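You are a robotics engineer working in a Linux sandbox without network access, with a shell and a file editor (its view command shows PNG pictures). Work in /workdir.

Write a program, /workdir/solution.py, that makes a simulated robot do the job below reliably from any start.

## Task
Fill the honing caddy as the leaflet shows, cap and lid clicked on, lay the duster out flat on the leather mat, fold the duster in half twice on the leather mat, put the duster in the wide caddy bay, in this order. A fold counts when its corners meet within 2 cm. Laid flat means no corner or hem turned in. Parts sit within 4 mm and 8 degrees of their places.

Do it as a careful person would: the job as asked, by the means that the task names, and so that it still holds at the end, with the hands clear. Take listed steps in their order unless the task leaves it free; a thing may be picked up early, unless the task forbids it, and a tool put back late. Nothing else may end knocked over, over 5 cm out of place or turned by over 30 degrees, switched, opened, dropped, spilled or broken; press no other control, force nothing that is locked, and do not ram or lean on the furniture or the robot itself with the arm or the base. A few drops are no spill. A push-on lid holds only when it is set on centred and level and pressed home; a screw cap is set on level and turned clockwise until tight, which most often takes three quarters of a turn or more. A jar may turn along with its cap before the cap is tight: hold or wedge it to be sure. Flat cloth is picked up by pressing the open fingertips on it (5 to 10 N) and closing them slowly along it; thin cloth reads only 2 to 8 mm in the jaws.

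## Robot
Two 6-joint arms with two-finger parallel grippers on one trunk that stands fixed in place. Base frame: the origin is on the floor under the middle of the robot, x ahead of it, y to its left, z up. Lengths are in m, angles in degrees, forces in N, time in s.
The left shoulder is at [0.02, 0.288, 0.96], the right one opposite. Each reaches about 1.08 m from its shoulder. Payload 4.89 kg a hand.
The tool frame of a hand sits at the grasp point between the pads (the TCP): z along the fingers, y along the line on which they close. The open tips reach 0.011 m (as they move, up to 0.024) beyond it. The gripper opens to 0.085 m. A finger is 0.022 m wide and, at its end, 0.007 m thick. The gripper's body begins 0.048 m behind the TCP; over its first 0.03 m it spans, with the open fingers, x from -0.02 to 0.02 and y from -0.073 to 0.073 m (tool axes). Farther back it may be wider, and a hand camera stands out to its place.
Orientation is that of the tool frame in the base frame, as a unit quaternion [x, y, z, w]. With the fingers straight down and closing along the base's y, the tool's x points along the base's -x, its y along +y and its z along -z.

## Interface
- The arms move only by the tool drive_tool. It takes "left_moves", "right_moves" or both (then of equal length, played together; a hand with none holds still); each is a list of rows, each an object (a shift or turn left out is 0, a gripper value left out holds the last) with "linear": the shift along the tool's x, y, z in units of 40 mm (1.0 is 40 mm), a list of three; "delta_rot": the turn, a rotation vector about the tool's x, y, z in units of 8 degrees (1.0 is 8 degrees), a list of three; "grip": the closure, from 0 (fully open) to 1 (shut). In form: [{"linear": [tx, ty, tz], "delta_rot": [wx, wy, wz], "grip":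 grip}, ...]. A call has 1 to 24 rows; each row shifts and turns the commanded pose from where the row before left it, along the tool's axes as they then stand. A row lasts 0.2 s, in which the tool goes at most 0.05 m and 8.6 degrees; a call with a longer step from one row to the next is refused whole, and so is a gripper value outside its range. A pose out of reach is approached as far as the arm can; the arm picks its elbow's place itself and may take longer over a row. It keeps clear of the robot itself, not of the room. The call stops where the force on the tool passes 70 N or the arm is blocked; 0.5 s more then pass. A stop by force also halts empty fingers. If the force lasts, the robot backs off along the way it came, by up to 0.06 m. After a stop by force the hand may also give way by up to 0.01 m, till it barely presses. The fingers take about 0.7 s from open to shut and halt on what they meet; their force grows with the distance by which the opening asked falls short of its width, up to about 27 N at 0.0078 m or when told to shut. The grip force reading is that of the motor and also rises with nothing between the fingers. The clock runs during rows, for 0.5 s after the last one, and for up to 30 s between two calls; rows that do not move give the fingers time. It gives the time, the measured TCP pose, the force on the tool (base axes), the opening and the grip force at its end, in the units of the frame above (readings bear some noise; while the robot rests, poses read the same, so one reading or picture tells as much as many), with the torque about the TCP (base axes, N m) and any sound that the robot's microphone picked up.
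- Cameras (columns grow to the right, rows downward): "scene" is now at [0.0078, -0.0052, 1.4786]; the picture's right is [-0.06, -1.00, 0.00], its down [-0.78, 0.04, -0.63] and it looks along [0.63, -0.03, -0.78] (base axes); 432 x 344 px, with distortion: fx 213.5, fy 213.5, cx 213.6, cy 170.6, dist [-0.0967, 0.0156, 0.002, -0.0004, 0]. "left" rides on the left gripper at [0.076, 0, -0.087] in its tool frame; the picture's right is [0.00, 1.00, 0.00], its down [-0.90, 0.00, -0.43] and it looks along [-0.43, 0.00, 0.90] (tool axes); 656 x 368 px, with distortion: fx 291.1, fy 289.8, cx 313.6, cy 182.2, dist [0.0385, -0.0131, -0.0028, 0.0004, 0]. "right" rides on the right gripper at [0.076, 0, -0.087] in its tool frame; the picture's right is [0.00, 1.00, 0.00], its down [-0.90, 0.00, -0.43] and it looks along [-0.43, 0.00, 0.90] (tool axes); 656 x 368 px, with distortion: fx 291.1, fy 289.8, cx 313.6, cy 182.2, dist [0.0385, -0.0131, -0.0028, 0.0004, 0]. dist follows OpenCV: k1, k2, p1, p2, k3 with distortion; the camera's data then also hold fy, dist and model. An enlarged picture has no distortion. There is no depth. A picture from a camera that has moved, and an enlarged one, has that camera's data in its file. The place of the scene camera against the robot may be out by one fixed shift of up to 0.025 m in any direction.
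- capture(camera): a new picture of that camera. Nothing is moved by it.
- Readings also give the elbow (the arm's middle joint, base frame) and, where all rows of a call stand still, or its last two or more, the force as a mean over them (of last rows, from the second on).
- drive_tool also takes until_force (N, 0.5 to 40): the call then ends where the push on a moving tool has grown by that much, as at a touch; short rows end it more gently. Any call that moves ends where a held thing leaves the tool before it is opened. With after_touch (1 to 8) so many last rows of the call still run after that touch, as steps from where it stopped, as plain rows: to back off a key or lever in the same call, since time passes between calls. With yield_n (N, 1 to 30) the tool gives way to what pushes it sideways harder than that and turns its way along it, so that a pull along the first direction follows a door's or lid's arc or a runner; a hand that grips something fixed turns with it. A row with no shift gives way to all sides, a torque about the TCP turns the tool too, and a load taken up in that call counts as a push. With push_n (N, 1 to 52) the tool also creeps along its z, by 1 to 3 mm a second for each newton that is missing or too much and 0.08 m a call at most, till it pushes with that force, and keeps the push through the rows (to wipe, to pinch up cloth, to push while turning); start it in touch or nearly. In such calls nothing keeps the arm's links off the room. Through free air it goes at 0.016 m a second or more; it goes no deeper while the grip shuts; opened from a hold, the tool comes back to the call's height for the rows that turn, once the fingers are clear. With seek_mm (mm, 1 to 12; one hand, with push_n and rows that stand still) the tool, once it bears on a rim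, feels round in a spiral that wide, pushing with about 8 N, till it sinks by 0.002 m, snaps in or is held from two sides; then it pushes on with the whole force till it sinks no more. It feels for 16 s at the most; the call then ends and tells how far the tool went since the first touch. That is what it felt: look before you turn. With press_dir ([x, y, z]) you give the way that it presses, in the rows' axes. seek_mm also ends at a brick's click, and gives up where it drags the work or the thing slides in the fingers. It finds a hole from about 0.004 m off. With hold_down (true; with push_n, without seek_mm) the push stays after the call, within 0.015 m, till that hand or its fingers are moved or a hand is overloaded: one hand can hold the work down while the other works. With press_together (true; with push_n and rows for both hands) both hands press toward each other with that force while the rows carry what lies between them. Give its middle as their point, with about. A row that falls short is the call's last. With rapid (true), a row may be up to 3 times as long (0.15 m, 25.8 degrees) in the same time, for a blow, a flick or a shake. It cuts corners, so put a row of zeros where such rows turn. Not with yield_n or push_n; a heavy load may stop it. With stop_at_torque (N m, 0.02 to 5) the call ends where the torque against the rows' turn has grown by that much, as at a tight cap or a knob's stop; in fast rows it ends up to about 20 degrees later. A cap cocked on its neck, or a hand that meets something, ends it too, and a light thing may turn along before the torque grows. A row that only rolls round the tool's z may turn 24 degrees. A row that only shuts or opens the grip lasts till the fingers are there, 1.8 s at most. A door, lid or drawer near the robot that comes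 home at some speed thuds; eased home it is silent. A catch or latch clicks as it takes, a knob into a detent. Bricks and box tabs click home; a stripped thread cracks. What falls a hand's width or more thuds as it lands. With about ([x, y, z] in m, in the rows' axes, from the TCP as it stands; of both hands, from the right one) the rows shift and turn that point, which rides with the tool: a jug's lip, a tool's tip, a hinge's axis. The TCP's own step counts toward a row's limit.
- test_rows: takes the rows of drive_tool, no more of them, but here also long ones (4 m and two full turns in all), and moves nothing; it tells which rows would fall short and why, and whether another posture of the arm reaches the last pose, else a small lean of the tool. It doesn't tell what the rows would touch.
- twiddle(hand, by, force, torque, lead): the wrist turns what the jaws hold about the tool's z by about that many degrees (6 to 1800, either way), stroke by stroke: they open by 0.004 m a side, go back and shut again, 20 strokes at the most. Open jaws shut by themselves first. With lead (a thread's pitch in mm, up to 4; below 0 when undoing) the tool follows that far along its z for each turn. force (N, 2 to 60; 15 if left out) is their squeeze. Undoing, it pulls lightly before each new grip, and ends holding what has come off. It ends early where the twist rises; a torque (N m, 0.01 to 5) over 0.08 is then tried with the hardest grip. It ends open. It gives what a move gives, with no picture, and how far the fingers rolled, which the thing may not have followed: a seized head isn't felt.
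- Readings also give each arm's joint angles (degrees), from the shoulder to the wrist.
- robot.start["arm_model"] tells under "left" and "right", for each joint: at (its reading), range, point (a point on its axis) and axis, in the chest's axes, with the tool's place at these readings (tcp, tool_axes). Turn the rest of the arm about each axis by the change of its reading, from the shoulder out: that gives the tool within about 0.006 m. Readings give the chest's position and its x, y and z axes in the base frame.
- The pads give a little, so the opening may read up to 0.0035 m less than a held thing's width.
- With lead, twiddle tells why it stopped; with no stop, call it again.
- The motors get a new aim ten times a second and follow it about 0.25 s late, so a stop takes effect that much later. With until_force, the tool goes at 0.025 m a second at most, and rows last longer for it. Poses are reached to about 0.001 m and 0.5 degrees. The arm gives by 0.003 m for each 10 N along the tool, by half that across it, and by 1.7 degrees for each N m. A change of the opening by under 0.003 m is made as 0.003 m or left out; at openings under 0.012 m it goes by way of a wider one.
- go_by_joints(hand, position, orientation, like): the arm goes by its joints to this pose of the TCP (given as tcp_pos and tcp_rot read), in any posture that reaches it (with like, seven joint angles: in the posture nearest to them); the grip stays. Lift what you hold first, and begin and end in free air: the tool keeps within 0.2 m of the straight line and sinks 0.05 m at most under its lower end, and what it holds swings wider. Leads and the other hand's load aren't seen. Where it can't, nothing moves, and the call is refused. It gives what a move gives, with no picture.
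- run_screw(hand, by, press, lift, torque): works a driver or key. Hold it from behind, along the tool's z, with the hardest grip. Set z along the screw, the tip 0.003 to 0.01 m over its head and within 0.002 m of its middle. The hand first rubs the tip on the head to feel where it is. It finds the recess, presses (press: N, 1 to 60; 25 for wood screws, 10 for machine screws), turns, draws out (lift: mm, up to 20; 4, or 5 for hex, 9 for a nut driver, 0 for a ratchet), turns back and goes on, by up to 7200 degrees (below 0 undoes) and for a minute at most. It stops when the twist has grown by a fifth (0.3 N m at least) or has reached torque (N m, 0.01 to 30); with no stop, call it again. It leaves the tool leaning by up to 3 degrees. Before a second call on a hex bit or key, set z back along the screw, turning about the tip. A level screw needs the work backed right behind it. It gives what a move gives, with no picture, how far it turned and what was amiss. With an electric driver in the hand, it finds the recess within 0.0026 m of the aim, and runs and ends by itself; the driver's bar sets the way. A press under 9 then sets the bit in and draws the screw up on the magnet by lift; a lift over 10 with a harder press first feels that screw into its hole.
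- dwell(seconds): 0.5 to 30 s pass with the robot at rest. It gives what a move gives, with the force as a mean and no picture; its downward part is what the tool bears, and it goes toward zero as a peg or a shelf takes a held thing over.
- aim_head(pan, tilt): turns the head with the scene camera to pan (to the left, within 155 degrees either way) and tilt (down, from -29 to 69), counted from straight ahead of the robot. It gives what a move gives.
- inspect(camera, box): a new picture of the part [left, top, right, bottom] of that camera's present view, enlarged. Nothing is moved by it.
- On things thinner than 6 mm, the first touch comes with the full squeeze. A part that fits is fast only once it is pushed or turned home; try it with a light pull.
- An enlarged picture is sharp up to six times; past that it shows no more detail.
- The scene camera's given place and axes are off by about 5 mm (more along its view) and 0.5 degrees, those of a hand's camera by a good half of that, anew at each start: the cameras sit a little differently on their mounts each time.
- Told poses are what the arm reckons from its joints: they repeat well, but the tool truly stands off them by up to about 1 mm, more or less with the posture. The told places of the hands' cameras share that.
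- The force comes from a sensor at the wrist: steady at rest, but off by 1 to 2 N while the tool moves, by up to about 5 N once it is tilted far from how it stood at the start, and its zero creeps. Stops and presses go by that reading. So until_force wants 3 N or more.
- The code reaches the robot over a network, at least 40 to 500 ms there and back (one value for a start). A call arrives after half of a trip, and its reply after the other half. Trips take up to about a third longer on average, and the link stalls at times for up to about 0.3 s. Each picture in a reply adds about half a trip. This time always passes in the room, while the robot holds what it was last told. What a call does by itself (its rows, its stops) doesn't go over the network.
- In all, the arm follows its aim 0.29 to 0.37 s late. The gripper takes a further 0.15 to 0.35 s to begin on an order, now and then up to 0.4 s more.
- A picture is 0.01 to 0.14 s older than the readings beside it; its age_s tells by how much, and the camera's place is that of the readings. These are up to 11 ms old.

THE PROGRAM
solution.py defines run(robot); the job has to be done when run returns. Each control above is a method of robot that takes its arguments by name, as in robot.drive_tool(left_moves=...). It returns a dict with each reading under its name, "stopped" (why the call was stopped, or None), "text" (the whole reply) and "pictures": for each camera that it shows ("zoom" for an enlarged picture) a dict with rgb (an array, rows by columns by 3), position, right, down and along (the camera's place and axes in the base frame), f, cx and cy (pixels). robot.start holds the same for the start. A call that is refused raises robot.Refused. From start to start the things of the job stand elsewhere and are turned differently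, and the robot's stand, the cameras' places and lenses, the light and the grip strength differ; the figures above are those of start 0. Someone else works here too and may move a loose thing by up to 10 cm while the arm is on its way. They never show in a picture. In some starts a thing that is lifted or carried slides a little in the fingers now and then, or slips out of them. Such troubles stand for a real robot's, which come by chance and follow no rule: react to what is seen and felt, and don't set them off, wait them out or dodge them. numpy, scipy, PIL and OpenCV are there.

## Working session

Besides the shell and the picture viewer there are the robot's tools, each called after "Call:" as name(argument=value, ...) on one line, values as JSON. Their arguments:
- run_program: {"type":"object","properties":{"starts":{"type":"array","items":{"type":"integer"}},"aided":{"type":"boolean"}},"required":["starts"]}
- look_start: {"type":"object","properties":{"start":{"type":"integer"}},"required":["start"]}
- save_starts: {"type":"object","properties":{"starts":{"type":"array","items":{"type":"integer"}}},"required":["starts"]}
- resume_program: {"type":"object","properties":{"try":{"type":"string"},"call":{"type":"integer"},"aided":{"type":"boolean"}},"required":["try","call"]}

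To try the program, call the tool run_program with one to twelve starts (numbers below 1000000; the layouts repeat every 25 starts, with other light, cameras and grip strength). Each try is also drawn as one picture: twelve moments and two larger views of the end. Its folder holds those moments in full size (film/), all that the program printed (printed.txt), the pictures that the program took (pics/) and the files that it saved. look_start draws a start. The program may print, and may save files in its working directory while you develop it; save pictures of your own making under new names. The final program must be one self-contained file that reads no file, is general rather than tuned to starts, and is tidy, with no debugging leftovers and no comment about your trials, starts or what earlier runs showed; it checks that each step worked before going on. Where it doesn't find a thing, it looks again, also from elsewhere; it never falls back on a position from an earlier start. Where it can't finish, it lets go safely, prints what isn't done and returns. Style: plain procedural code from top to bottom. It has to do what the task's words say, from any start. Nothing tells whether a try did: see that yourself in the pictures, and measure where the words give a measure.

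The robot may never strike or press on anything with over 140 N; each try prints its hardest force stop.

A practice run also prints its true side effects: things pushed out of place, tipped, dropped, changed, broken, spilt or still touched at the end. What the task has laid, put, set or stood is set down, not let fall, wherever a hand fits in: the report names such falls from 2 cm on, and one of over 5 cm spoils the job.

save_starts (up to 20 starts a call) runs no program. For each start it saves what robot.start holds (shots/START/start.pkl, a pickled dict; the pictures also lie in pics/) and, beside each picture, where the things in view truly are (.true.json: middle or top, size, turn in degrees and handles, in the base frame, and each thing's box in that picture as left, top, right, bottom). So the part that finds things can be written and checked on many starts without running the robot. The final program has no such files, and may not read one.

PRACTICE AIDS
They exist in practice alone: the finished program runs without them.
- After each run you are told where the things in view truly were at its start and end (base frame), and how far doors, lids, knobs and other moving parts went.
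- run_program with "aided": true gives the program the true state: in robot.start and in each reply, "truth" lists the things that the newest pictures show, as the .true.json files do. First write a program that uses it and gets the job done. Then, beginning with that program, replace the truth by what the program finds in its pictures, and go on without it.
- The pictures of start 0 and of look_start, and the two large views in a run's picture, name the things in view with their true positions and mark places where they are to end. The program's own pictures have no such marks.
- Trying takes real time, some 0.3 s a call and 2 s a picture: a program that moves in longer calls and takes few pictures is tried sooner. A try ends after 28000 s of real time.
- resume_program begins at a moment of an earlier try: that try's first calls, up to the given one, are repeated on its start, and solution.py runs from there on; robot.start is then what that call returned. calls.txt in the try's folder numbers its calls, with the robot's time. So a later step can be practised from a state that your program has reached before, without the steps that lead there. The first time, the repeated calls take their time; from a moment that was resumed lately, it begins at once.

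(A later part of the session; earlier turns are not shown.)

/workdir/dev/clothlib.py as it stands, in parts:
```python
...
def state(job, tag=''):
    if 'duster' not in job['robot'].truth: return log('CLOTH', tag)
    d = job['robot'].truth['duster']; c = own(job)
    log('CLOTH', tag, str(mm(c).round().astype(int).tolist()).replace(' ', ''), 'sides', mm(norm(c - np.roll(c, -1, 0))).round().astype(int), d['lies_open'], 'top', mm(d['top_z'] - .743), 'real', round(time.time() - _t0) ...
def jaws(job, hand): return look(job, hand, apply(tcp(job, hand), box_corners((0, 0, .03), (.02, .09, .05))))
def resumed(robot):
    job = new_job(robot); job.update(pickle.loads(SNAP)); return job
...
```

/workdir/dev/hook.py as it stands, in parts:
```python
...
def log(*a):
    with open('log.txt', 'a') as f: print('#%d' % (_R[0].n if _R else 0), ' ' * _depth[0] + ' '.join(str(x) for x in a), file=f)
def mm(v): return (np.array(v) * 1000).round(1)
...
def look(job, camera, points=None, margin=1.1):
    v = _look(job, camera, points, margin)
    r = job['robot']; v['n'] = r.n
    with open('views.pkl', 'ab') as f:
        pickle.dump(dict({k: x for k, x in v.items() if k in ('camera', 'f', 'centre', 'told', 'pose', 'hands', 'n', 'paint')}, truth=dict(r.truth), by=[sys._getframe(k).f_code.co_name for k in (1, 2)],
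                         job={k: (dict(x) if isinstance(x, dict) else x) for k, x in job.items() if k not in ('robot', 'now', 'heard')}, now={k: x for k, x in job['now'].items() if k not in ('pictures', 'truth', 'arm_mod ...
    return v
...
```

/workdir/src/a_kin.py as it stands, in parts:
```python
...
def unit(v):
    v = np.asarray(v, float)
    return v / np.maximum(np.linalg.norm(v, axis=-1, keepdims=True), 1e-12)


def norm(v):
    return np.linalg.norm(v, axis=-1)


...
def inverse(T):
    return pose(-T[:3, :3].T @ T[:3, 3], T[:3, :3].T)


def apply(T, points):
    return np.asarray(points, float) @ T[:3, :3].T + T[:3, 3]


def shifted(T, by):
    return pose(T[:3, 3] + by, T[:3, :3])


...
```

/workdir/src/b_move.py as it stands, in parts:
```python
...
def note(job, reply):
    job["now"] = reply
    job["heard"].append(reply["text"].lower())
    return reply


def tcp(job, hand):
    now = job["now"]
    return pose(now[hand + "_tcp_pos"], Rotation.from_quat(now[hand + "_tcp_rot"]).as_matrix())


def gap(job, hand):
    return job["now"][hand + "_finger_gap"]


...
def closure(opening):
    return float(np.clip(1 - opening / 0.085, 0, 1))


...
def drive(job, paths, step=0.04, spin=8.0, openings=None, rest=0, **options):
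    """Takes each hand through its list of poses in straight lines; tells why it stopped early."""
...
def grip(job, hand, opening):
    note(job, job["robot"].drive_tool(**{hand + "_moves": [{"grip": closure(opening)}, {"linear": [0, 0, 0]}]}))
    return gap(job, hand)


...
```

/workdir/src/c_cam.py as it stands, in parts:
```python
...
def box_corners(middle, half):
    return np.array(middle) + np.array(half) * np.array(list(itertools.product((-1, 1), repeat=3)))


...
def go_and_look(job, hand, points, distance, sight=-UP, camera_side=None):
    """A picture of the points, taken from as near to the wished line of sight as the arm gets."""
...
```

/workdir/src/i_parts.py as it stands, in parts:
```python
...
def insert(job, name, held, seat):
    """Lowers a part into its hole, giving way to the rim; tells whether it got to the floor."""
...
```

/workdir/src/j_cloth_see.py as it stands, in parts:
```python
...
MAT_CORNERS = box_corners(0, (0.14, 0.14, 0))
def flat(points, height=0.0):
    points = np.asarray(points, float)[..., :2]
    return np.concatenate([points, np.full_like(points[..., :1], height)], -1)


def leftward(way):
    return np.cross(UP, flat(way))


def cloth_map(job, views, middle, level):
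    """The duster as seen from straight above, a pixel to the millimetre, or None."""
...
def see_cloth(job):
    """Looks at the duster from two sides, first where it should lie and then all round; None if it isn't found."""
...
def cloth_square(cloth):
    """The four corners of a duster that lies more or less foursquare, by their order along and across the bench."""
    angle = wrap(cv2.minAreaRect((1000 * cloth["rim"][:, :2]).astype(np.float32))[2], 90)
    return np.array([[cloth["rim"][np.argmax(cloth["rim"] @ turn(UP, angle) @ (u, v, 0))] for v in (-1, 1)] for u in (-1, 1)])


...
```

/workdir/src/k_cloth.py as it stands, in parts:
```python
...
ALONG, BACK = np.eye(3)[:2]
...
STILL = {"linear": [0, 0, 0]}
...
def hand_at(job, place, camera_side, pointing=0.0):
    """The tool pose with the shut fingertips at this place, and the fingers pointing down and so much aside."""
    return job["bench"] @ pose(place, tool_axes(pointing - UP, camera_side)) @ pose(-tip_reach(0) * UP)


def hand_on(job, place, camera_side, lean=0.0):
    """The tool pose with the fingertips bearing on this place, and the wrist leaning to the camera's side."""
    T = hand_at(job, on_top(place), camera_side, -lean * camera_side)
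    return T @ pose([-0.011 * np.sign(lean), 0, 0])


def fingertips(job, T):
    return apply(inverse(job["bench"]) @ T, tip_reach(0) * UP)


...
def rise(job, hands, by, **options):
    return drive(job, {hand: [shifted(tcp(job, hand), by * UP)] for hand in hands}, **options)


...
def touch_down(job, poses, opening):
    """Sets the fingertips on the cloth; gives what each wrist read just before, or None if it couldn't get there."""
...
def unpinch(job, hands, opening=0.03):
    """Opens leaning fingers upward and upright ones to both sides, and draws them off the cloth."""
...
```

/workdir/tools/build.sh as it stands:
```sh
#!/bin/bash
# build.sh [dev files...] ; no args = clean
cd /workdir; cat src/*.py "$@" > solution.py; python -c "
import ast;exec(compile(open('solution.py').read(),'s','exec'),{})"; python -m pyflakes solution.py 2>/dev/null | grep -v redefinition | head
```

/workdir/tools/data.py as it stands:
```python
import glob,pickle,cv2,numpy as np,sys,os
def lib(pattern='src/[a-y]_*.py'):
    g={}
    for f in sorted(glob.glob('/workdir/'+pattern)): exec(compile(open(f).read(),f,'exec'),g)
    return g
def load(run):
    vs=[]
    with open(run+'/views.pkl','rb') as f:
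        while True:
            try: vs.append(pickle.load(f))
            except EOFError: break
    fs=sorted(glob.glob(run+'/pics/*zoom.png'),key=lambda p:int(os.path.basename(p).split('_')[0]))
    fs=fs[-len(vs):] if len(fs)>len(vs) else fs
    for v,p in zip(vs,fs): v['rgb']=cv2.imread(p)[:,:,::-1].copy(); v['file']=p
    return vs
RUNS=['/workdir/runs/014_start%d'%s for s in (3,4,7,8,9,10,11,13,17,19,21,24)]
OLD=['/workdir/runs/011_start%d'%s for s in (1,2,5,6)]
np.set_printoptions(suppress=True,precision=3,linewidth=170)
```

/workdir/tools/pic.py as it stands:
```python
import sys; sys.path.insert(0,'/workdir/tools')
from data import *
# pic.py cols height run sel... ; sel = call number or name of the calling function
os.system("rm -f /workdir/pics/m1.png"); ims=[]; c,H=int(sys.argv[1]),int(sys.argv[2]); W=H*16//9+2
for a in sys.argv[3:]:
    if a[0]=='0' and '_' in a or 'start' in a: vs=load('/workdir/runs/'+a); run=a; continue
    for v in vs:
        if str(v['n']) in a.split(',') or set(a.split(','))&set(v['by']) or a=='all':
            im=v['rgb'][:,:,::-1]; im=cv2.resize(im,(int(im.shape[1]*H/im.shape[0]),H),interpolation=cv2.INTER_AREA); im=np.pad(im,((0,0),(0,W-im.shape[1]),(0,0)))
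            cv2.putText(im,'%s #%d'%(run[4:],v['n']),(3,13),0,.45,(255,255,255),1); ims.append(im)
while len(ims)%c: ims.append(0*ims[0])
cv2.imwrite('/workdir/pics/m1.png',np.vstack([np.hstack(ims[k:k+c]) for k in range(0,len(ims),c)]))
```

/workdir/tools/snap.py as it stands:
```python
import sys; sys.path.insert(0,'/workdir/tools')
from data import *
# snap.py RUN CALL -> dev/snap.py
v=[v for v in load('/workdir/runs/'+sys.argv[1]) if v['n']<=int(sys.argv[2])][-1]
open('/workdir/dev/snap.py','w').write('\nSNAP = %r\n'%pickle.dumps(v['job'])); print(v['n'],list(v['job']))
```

```bash
cd /workdir && grep -E 'CLOTH|PINCH|PLAN|!!' runs/040_start0/log.txt | cut -c1-200; python tools/pic.py 4 220 040_start0 all
```

```text
#3 . 396.1 {'until_force': 5} r5 [610.5  19.2 769.3] F[-0.3  0.3  1.2] g0.0 !! stopped in row 5 (right hand): touch
#9 CLOTH area 0.51 [115 113 230 244] [[61,-123,7],[50,-106,4],[53,121,4],[55,112,15]] sides [ 20 228  14 235] 0.5 top 16.0 real 26
#13 . 411.0 {'until_force': 5} l5 [617.1 118.1 762.4] F[-1.2 -0.7  4.5] g70.8 !! stopped in row 5 (left hand): touch
#17 PINCH 2.1 l 2.1
#18 CLOTH pinched [[32,-121,6],[33,-102,4],[27,113,4],[27,106,14]] sides [ 20 215  12 228] 0.44 top 33.0 real 86
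#21 CLOTH dragged [[17,-100,5],[13,-85,4],[14,97,4],[11,90,15]] sides [ 16 182  13 191] 0.39 top 37.0 real 97
#24 CLOTH over [[17,-100,5],[13,-85,4],[14,97,4],[11,90,15]] sides [ 16 182  13 191] 0.39 top 37.0 real 104
#28 CLOTH shut [[23,-90,11],[14,-80,4],[14,96,4],[12,88,16]] sides [ 15 177  15 179] 0.38 top 36.0 real 176
#28 PINCH 3.2
#31 CLOTH up [[20,-11,26],[14,2,31],[4,4,9],[6,22,24]] sides [16 24 23 36] 0.12 top 139.0 real 192
#35 CLOTH down [[28,25,6],[19,18,18],[5,43,4],[6,32,19]] sides [16 32 19 26] 0.26 top 31.0 real 234
#36 CLOTH down [[28,25,6],[19,18,18],[5,43,4],[6,32,19]] sides [16 32 19 26] 0.26 top 31.0 real 236
#43 CLOTH area 0.28 [116 115 110 123] [[28,25,6],[20,19,18],[5,43,4],[7,34,19]] sides [16 32 18 26] 0.28 top 16.0 real 254
```

View /workdir/pics/m1.png

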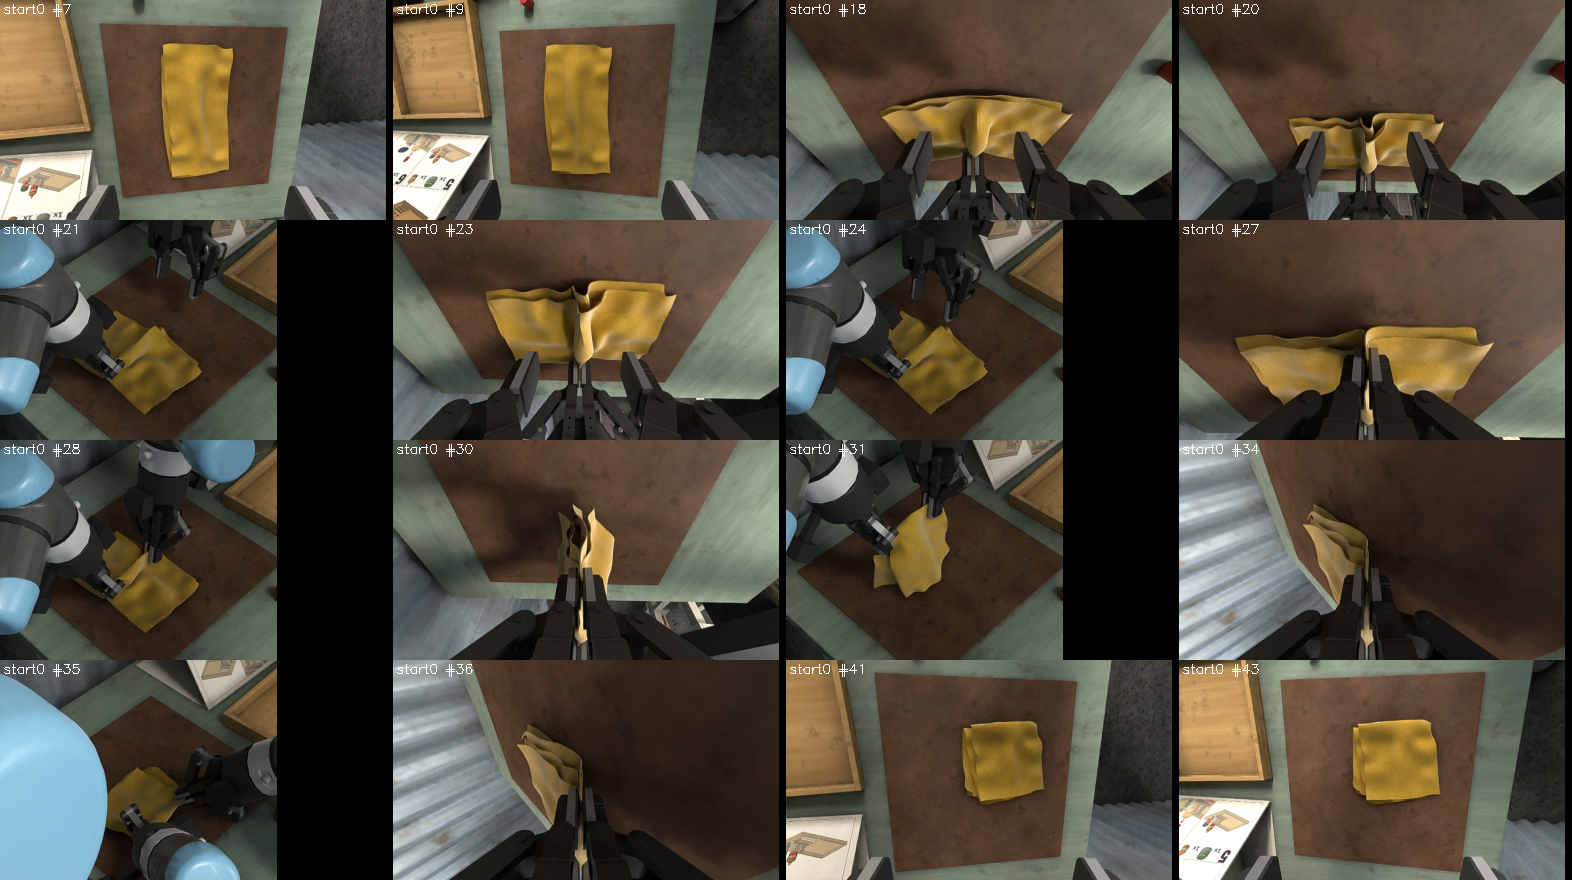

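```bash
cd /workdir; cp dev/x1.py dev/x_R.py; tail -2 runs/040_start0/calls.txt | cut -c1-200; sed -n 1,54p src/e_things.py; cat > dev/x1.py <<'E'
def experiment(robot):
    job = resumed(robot); job['cloth near'] = MAT_CORNERS
    def tell(tag):
        jaws(job, 'right'); look(job, 'scene', apply(tcp(job, 'right'), box_corners((0, 0, .05), (.1, .1, .05)))); state(job, tag)
    cloth = see_cloth(job); square = cloth_square(cloth)
    along = unit((square[1] - square[0])[0]); inward = leftward(along); mid = square[:, 0].mean(0)
    rim = cloth['rim']; near_ = rim[norm(rim - mid) < .02]; mid = mid + inward * np.mean((near_ - mid) @ inward)
    way = job['bench'][:3, :3] @ inward
    assert touch_down(job, {'right': hand_on(job, mid + .008 * inward, along)}, .06)
    def slide(by, widths):
        step = (way @ tcp(job, 'right')[:3, :3] * by / len(widths) / .04).tolist()
        note(job, job['robot'].drive_tool(right_moves=[STILL] * 2 + [{'linear': step, 'grip': closure(w)} for w in widths] + [STILL], push_n=6))
    slide(.008, [.06] * 3); tell('drawn')
    slide(.02, [.052, .044, .036, .028, .02]); tell('half')
    rise(job, ['right'], .004); grip(job, 'right', 0); tell('shut'); log('PINCH', mm(gap(job, 'right')))
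    P = fingertips(job, tcp(job, 'right'))
    drive(job, {'right': [hand_at(job, flat(P + f * inward, h), along, l * inward) for f, h, l in ((0, .03, .5), (.02, .09, .8), (.03, .15, .8))]}, step=.015, rest=1); tell('up')
    C = inverse(job['bench']) @ job['things']['caddy']; bay = apply(C, (-.074, 0, 0)); x, y = C[:3, 0], C[:3, 1]
    drive(job, {'right': [hand_at(job, flat(bay + f * y, h), x, l * y) for f, h, l in ((.03, .15, .8), (.045, .11, .8), (.01, .065, .9), (-.035, .022, 1.1))]}, step=.015, rest=1); tell('down')
    unpinch(job, ['right']); tell('off')
    for s in (-.2, .2): go_and_look(job, 'right', apply(job['bench'], box_corners(bay, (.1, .1, .01))), .3, job['bench'][:3, :3] @ (s, .15, -1))
    state(job, 'end')
E
tools/build.sh dev/hook.py dev/clothlib.py dev/snap.py dev/x1.py
```

```text
251 470.0 s drive_tool
252 470.1 s inspect


# ---------------------------------------------------------------- the things (sizes in mm)

def bar(x, y, low, high):
    return np.array(list(itertools.product((-x, x), (-y, y), (low, high)))) / 1000


def bevelled(x, y, high, edge=0.9):
    return np.vstack([bar(x - a, y - b, c, high - c) for a, b, c in edge * (1 - np.eye(3))])


def lathe(*rings):
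    return np.array([radius * heading(angle) + z * UP for radius, z in rings for angle in range(0, 360, 8)]) / 1000


def shape(kind, pieces, solids):
    """Pieces are convex, coloured and meant for seeing; solids (half x, half y, low, high, round) for keeping clear."""
    solids = [(x / 1000, y / 1000, low / 1000, high / 1000, is_round) for x, y, low, high, is_round in solids]
    hull = np.vstack([1000 * (lathe((x, low), (x, high)) if is_round else bar(x, y, low, high))
                      for x, y, low, high, is_round in solids])
    return {"kind": kind, "pieces": pieces, "solids": solids, "hull": hull, "round": solids[0][4],
            "height": hull[:, 2].max(), "middle": hull[:, 2].max() / 2 * UP, "span": norm(np.ptp(hull, axis=0))}


GRADES = {"coarse": "grey", "medium": "orange", "fine": "white"}
SHAPES = {
    "mat": shape("mat", [(bar(153, 153, 0, 3), "leather")], [(153, 153, 0, 3, False)]),
    "caddy": shape("caddy", [(bar(175, 105, 0, 30), "wood")], [(175, 105, 0, 30, False)]),
    **{grade + " bench stone": shape("bench stone", [(bevelled(50, 7, 42), colour)], [(50, 7, 0, 42, False)])
       for grade, colour in GRADES.items()},
    **{grade + " slip stone": shape("slip stone", [(bevelled(6.5, 6.5, 75), colour)], [(6.5, 6.5, 0, 75, False)])
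       for grade, colour in GRADES.items()},
    "brush": shape("brush", [(bevelled(6.5, 6.5, 75), "green"), (lathe((6.3, 88), (7, 108)), "yellow")],
                   [(6.5, 6.5, 0, 108, False)]),
    "bottle": shape("bottle", [(lathe((22, 0), (22, 60), (7.7, 76)), "yellow white"),
                               (lathe((5.2, 80), (5.2, 91), (2.2, 100)), "white")],
                    [(22, 22, 0, 62, True), (15, 15, 62, 70, True), (8, 8, 70, 80, True), (5, 5, 80, 100, True)]),
    "pot": shape("pot", [(lathe((21, 0), (22, 1), (22, 39), (19.3, 47.5)), "steel label paste"),
                         (lathe((18, 47.5)), "paste"), (lathe((22.2, 22.5), (22.2, 38.5)), "label")],
                 [(22, 22, 0, 39, True), (20.4, 20.4, 39, 47.5, True)]),
    "cap": shape("cap", [(lathe((9, 0), (9, 21), (7, 28)), "red")], [(9, 9, 0, 28, True)]),
    "lid": shape("lid", [(lathe((23.5, 0), (23.5, 11), (22, 13)), "blue")], [(23.5, 23.5, 0, 13, True)]),
}

# Where each part belongs, in the leaflet's order: what takes it, and the place of its foot there.
SEATS = {
    "coarse bench stone": ("caddy", (97.4, -24.1, 8)),
    "medium bench stone": ("caddy", (97.4, -55.1, 8)),
    "fine bench stone": ("caddy", (97.4, -86.1, 8)),
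    "fine slip stone": ("caddy", (116.5, 16.9, 8)),
    "medium slip stone": ("caddy", (79.5, 16.9, 8)),
    "coarse slip stone": ("caddy", (42.5, 16.9, 8)),
    "brush": ("caddy", (153.5, 16.9, 8)),
```

Call:
resume_program(try="040_start0", call=252, aided=true)

```text
start 0: the program ran to its end; ended at 516 s after 37 calls; force stops 0; side effects: none; picture: runs/041_start0/film.png
truly, at the start (base frame, m): honing caddy middle [0.845, -0.231, 0.755], turned -42.0 degrees; coarse bench stone middle [0.736, -0.326, 0.761], turned -47.0 degrees; coarse slip stone middle [0.796, -0.433, 0.746], turned 0.0 degrees; medium bench stone middle [0.613, -0.2, 0.761], turned -38.0 degrees; medium slip stone middle [0.698, -0.377, 0.746], turned -135.0 degrees; fine bench stone middle [0.939, -0.603, 0.761], turned -161.0 degrees; fine slip stone middle [0.623, -0.312, 0.746], turned -135.0 degrees; brass wire brush middle [0.87, -0.542, 0.746], turned -129.0 degrees; honing oil bottle middle [1.028, -0.412, 0.79], turned 98.0 degrees; polishing paste pot middle [1.102, -0.459, 0.764], turned 71.0 degrees; nozzle cap middle [0.577, -0.114, 0.754], turned -62.0 degrees; paste pot lid middle [0.487, -0.163, 0.746], turned 53.0 degrees; duster middle [0.421, -0.048, 0.754], its own corners [[0.529, -0.089, 0.749], [0.482, -0.117, 0.744], [0.306, -0.001, 0.741], [0.477, 0.046, 0.741]], 41% lying open; leather mat top [0.651, 0.092, 0.743], turned -45.0 degrees; wide caddy bay top [0.79, -0.182, 0.748], turned -42.0 degrees
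truly, at the end (base frame, m): honing caddy middle [0.845, -0.231, 0.755], turned -42.0 degrees; coarse bench stone middle [0.736, -0.326, 0.761], turned -47.0 degrees; medium bench stone middle [0.613, -0.2, 0.761], turned -38.0 degrees; medium slip stone middle [0.698, -0.377, 0.746], turned -135.0 degrees; fine slip stone middle [0.623, -0.312, 0.746], turned -135.0 degrees; honing oil bottle middle [1.028, -0.412, 0.79], turned 98.0 degrees; polishing paste pot middle [1.102, -0.459, 0.764], turned 71.0 degrees; nozzle cap middle [0.577, -0.114, 0.754], turned -62.0 degrees; paste pot lid middle [0.487, -0.163, 0.746], turned 53.0 degrees; duster middle [0.784, -0.183, 0.755], its own corners [[0.869, -0.178, 0.751], [0.851, -0.179, 0.762], [0.856, -0.162, 0.75], [0.846, -0.16, 0.761]], 26% lying open; leather mat top [0.651, 0.092, 0.743], turned -45.0 degrees; wide caddy bay top [0.79, -0.182, 0.748], turned -42.0 degrees; honing caddy leaflet middle [1.039, -0.093, 0.873], turned -45.0 degrees
calls 33 real 355 cpu 1
```

```bash
cd /workdir && grep -E 'CLOTH|PINCH|PLAN|!!' runs/041_start0/log.txt | cut -c1-200; python tools/pic.py 4 220 041_start0 all
```

```text
#4 CLOTH area 0.28 [116 116 110 123] [[28,25,6],[20,19,18],[5,43,4],[7,34,19]] sides [16 32 18 26] 0.28 top 16.0 real 206
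#7 . 481.5 {'until_force': 5} r5 [576.2  53.9 763.3] F[-1.  -1.2  2.4] g60.5 !! stopped in row 5 (right hand): touch
#10 CLOTH drawn [[28,25,6],[20,19,18],[5,43,4],[6,34,19]] sides [16 32 18 26] 0.28 top 17.0 real 224
#13 CLOTH half [[28,25,6],[21,18,18],[5,43,4],[7,34,20]] sides [16 33 19 26] 0.23 top 33.0 real 240
#17 CLOTH shut [[28,25,7],[18,17,19],[4,43,4],[2,31,19]] sides [17 34 20 29] 0.22 top 29.0 real 276
#17 PINCH 3.6
#20 CLOTH up [[21,0,53],[16,10,82],[8,12,74],[-7,31,90]] sides [31 12 29 56] 0.13 top 166.0 real 300
#24 CLOTH down [[344,-36,10],[334,-52,22],[325,-38,11],[313,-44,19]] sides [23 21 16 34] 0.23 top 43.0 real 336
#25 CLOTH down [[344,-36,10],[334,-52,22],[325,-38,11],[313,-44,19]] sides [23 21 16 34] 0.23 top 43.0 real 337
#29 CLOTH off [[344,-35,11],[332,-48,22],[324,-32,10],[316,-38,21]] sides [21 21 15 31] 0.26 top 32.0 real 350
#33 CLOTH end [[344,-35,11],[332,-48,22],[324,-32,10],[316,-38,21]] sides [21 21 15 31] 0.26 top 32.0 real 355
```

View /workdir/pics/m1.png

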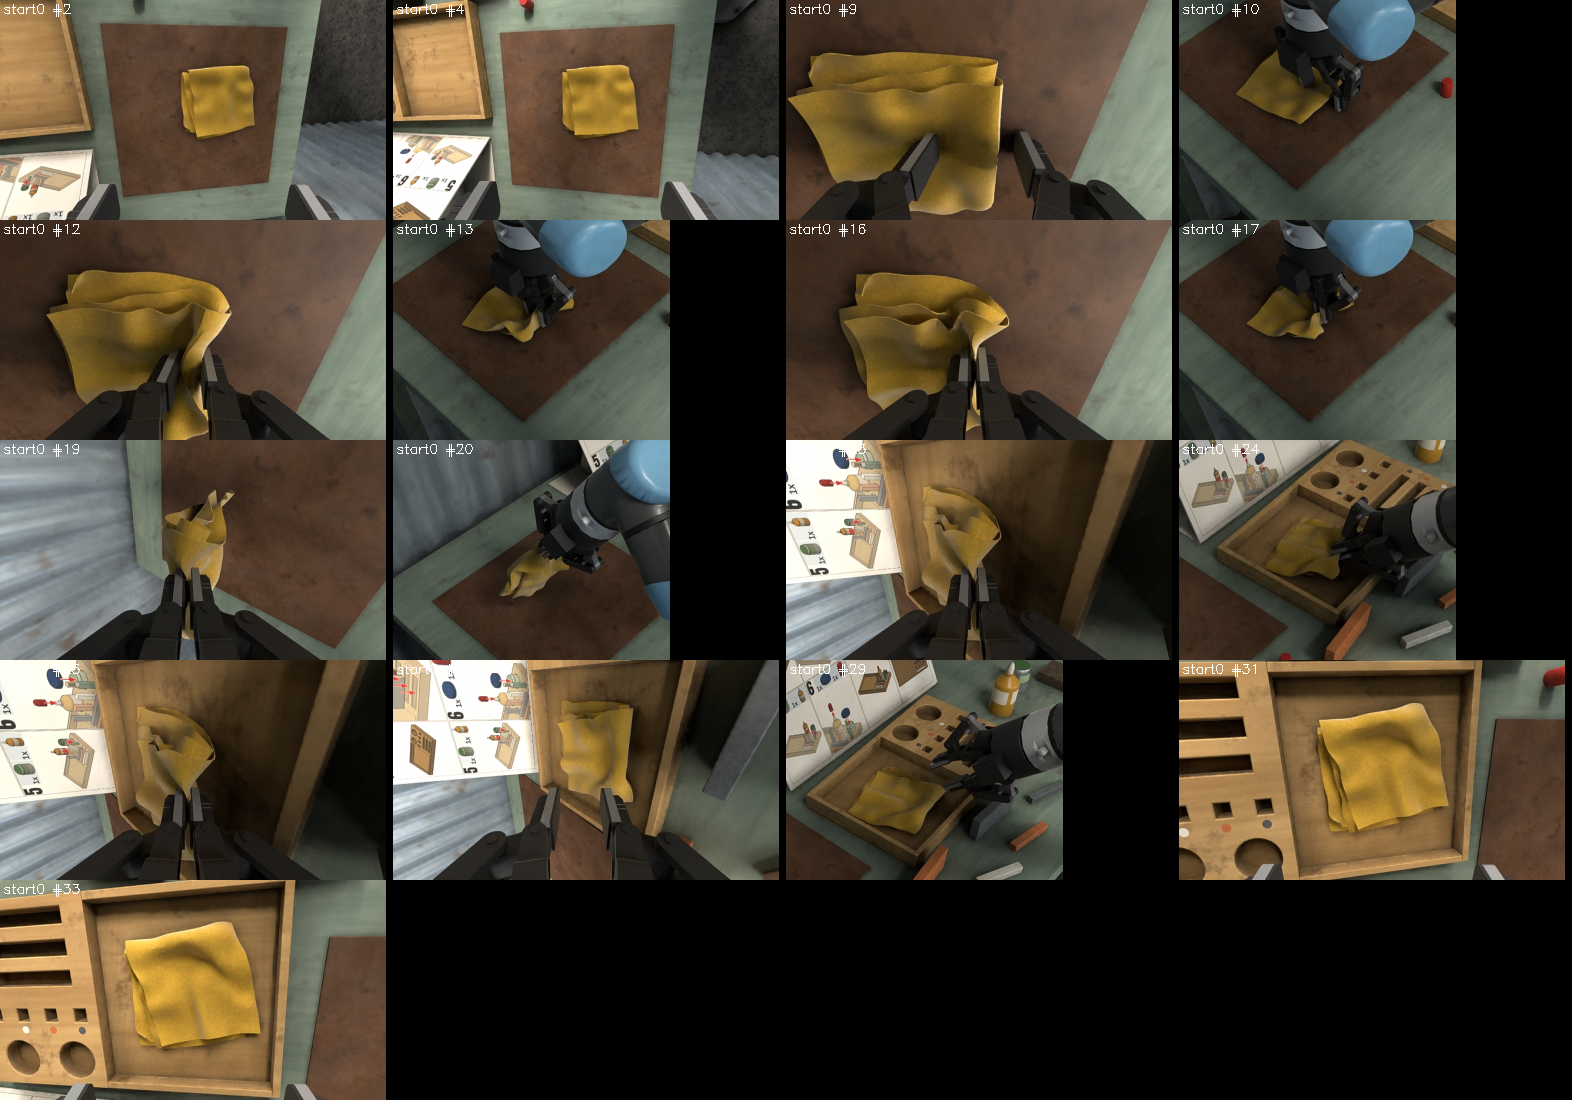

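```bash
cd /workdir && cp dev/x1.py dev/x_stow.py; cat > dev/t_hem.py <<'E'
import sys; sys.path.insert(0,'/workdir/tools')
from data import *
globals().update(lib())
ims=[]
for run,n in (('030_start0',44),('036_start0',24),('040_start0',9),('040_start0',43),('038_start0',31)):
    vs=[v for v in load('/workdir/runs/'+run) if n-2<=v['n']<=n]
    for v in vs: v['rgb']=v['rgb'].astype(np.float32)
    job=vs[-1]['job']; c=cloth_map(job,vs,(0,0,0),.003); print(vs[0]['rgb'].shape)
    col=[]
    for s in c['shade']:
        g=np.hypot(*[ndimage.gaussian_filter(s,.9,order=o)-ndimage.gaussian_filter(s,3,order=o) for o in ((0,1),(1,0))])
        col.append(np.clip(g*6000,0,255)[140:420,170:370])
    col.append(np.exp(s)[140:420,170:370]*1.6)
    ims.append(np.vstack(col))
cv2.imwrite('/workdir/pics/m1.png',cv2.resize(np.hstack(ims),None,fx=1.2,fy=1.2))
E
python dev/t_hem.py
```

```text
(373, 656, 3)
(373, 656, 3)
(373, 656, 3)
(373, 656, 3)
(373, 656, 3)[ WARN:0@2.180] global loadsave.cpp:1063 imwrite_ Unsupported depth image for selected encoder is fallbacked to CV_8U.
```

View /workdir/pics/m1.png

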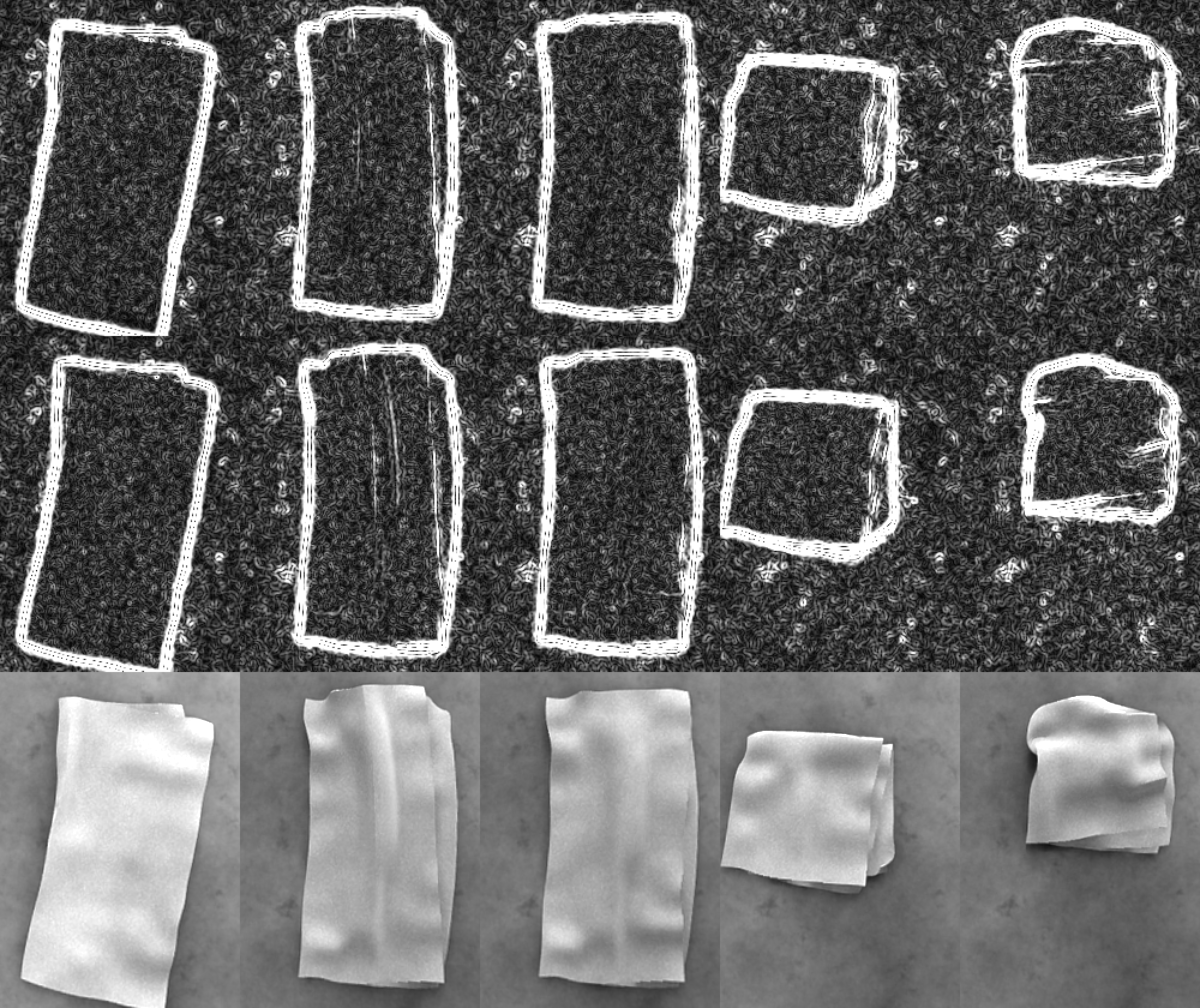

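```bash
cd /workdir && cat runs/0[12]*/log.txt 2>/dev/null | grep -o '\[\[[-0-9,]*\],\[[-0-9,]*\],\[[-0-9,]*\],\[[-0-9,]*\]\]' | python -c "
import sys,numpy as np
c=np.array([eval(l) for l in sys.stdin]); d=np.linalg.norm(c[:,:2]-c[:,2:],axis=2); print(len(c),np.sort(d[:,0])[-6:],np.sort(d[:,1])[-6:])"
cat > dev/x1.py <<'E'
def experiment(robot):
    job = resumed(robot); job['cloth near'] = MAT_CORNERS
    for at, by in (((-.012, .016, 0), (.017, .002)), ((-.012, -.06, 0), (.008, 0))):
        touch_down(job, {'right': hand_on(job, np.array(at), -BACK, .15)}, 0.0)
        drive(job, {'right': [shifted(tcp(job, 'right'), job['bench'][:3, :3] @ [*by, -.0005])]}, step=.006, push_n=5, rest=1); rise(job, ['right'], .06)
        see_cloth(job)
E
tools/build.sh dev/hook.py dev/clothlib.py dev/snap.py dev/x1.py
```

```text
369 [325.02461445 327.03210852 327.66446252 330.25747531 335.60989258
 337.53518335] [296.76590101 297.983221   302.55412739 306.47348988 309.04206833
 314.6887351 ]
```

Call:
resume_program(try="040_start0", call=252, aided=true)

```text
start 0: the program ran to its end; ended at 495 s after 22 calls; force stops 0; side effects: none; picture: runs/042_start0/film.png
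truly, at the start (base frame, m): honing caddy middle [0.845, -0.231, 0.755], turned -42.0 degrees; coarse bench stone middle [0.736, -0.326, 0.761], turned -47.0 degrees; coarse slip stone middle [0.796, -0.433, 0.746], turned 0.0 degrees; medium bench stone middle [0.613, -0.2, 0.761], turned -38.0 degrees; medium slip stone middle [0.698, -0.377, 0.746], turned -135.0 degrees; fine bench stone middle [0.939, -0.603, 0.761], turned -161.0 degrees; fine slip stone middle [0.623, -0.312, 0.746], turned -135.0 degrees; brass wire brush middle [0.87, -0.542, 0.746], turned -129.0 degrees; honing oil bottle middle [1.028, -0.412, 0.79], turned 98.0 degrees; polishing paste pot middle [1.102, -0.459, 0.764], turned 71.0 degrees; nozzle cap middle [0.577, -0.114, 0.754], turned -62.0 degrees; paste pot lid middle [0.487, -0.163, 0.746], turned 53.0 degrees; duster middle [0.421, -0.048, 0.754], its own corners [[0.529, -0.089, 0.749], [0.482, -0.117, 0.744], [0.306, -0.001, 0.741], [0.477, 0.046, 0.741]], 41% lying open; leather mat top [0.651, 0.092, 0.743], turned -45.0 degrees; wide caddy bay top [0.79, -0.182, 0.748], turned -42.0 degrees
truly, at the end (base frame, m): honing caddy middle [0.845, -0.231, 0.755], turned -42.0 degrees; medium bench stone middle [0.613, -0.2, 0.761], turned -38.0 degrees; nozzle cap middle [0.577, -0.114, 0.754], turned -62.0 degrees; paste pot lid middle [0.487, -0.163, 0.746], turned 53.0 degrees; duster middle [0.612, 0.093, 0.747], its own corners [[0.687, 0.088, 0.744], [0.683, 0.088, 0.756], [0.688, 0.115, 0.744], [0.689, 0.099, 0.761]], 27% lying open; leather mat top [0.651, 0.092, 0.743], turned -45.0 degrees; wide caddy bay top [0.79, -0.182, 0.748], turned -42.0 degrees
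calls 18 real 48 cpu 1
```

```bash
cd /workdir && grep -E 'CLOTH|PINCH|PLAN|!!' runs/042_start0/log.txt | cut -c1-200; N=0,5 R=130 python tools/seq.py 1.6 042_start0
```

```text
#3 . 477.0 {'until_force': 5} r5 [657.8 115.2 770.7] F[-0.7  0.4  2. ] g0.0 !! stopped in row 5 (right hand): touch
#9 CLOTH area 0.28 [118 118 120 116] [[28,25,4],[25,21,16],[7,44,4],[21,34,20]] sides [13 32 24 20] 0.28 top 17.0 real 25
#12 . 489.2 {'until_force': 5} r5 [604.3  61.3 769.9] F[-0.3  0.6  1.6] g0.0 !! stopped in row 5 (right hand): touch
#18 CLOTH area 0.27 [116 119 119 117] [[28,25,4],[25,22,16],[9,45,4],[21,34,21]] sides [13 30 23 20] 0.27 top 18.0 real 48
```

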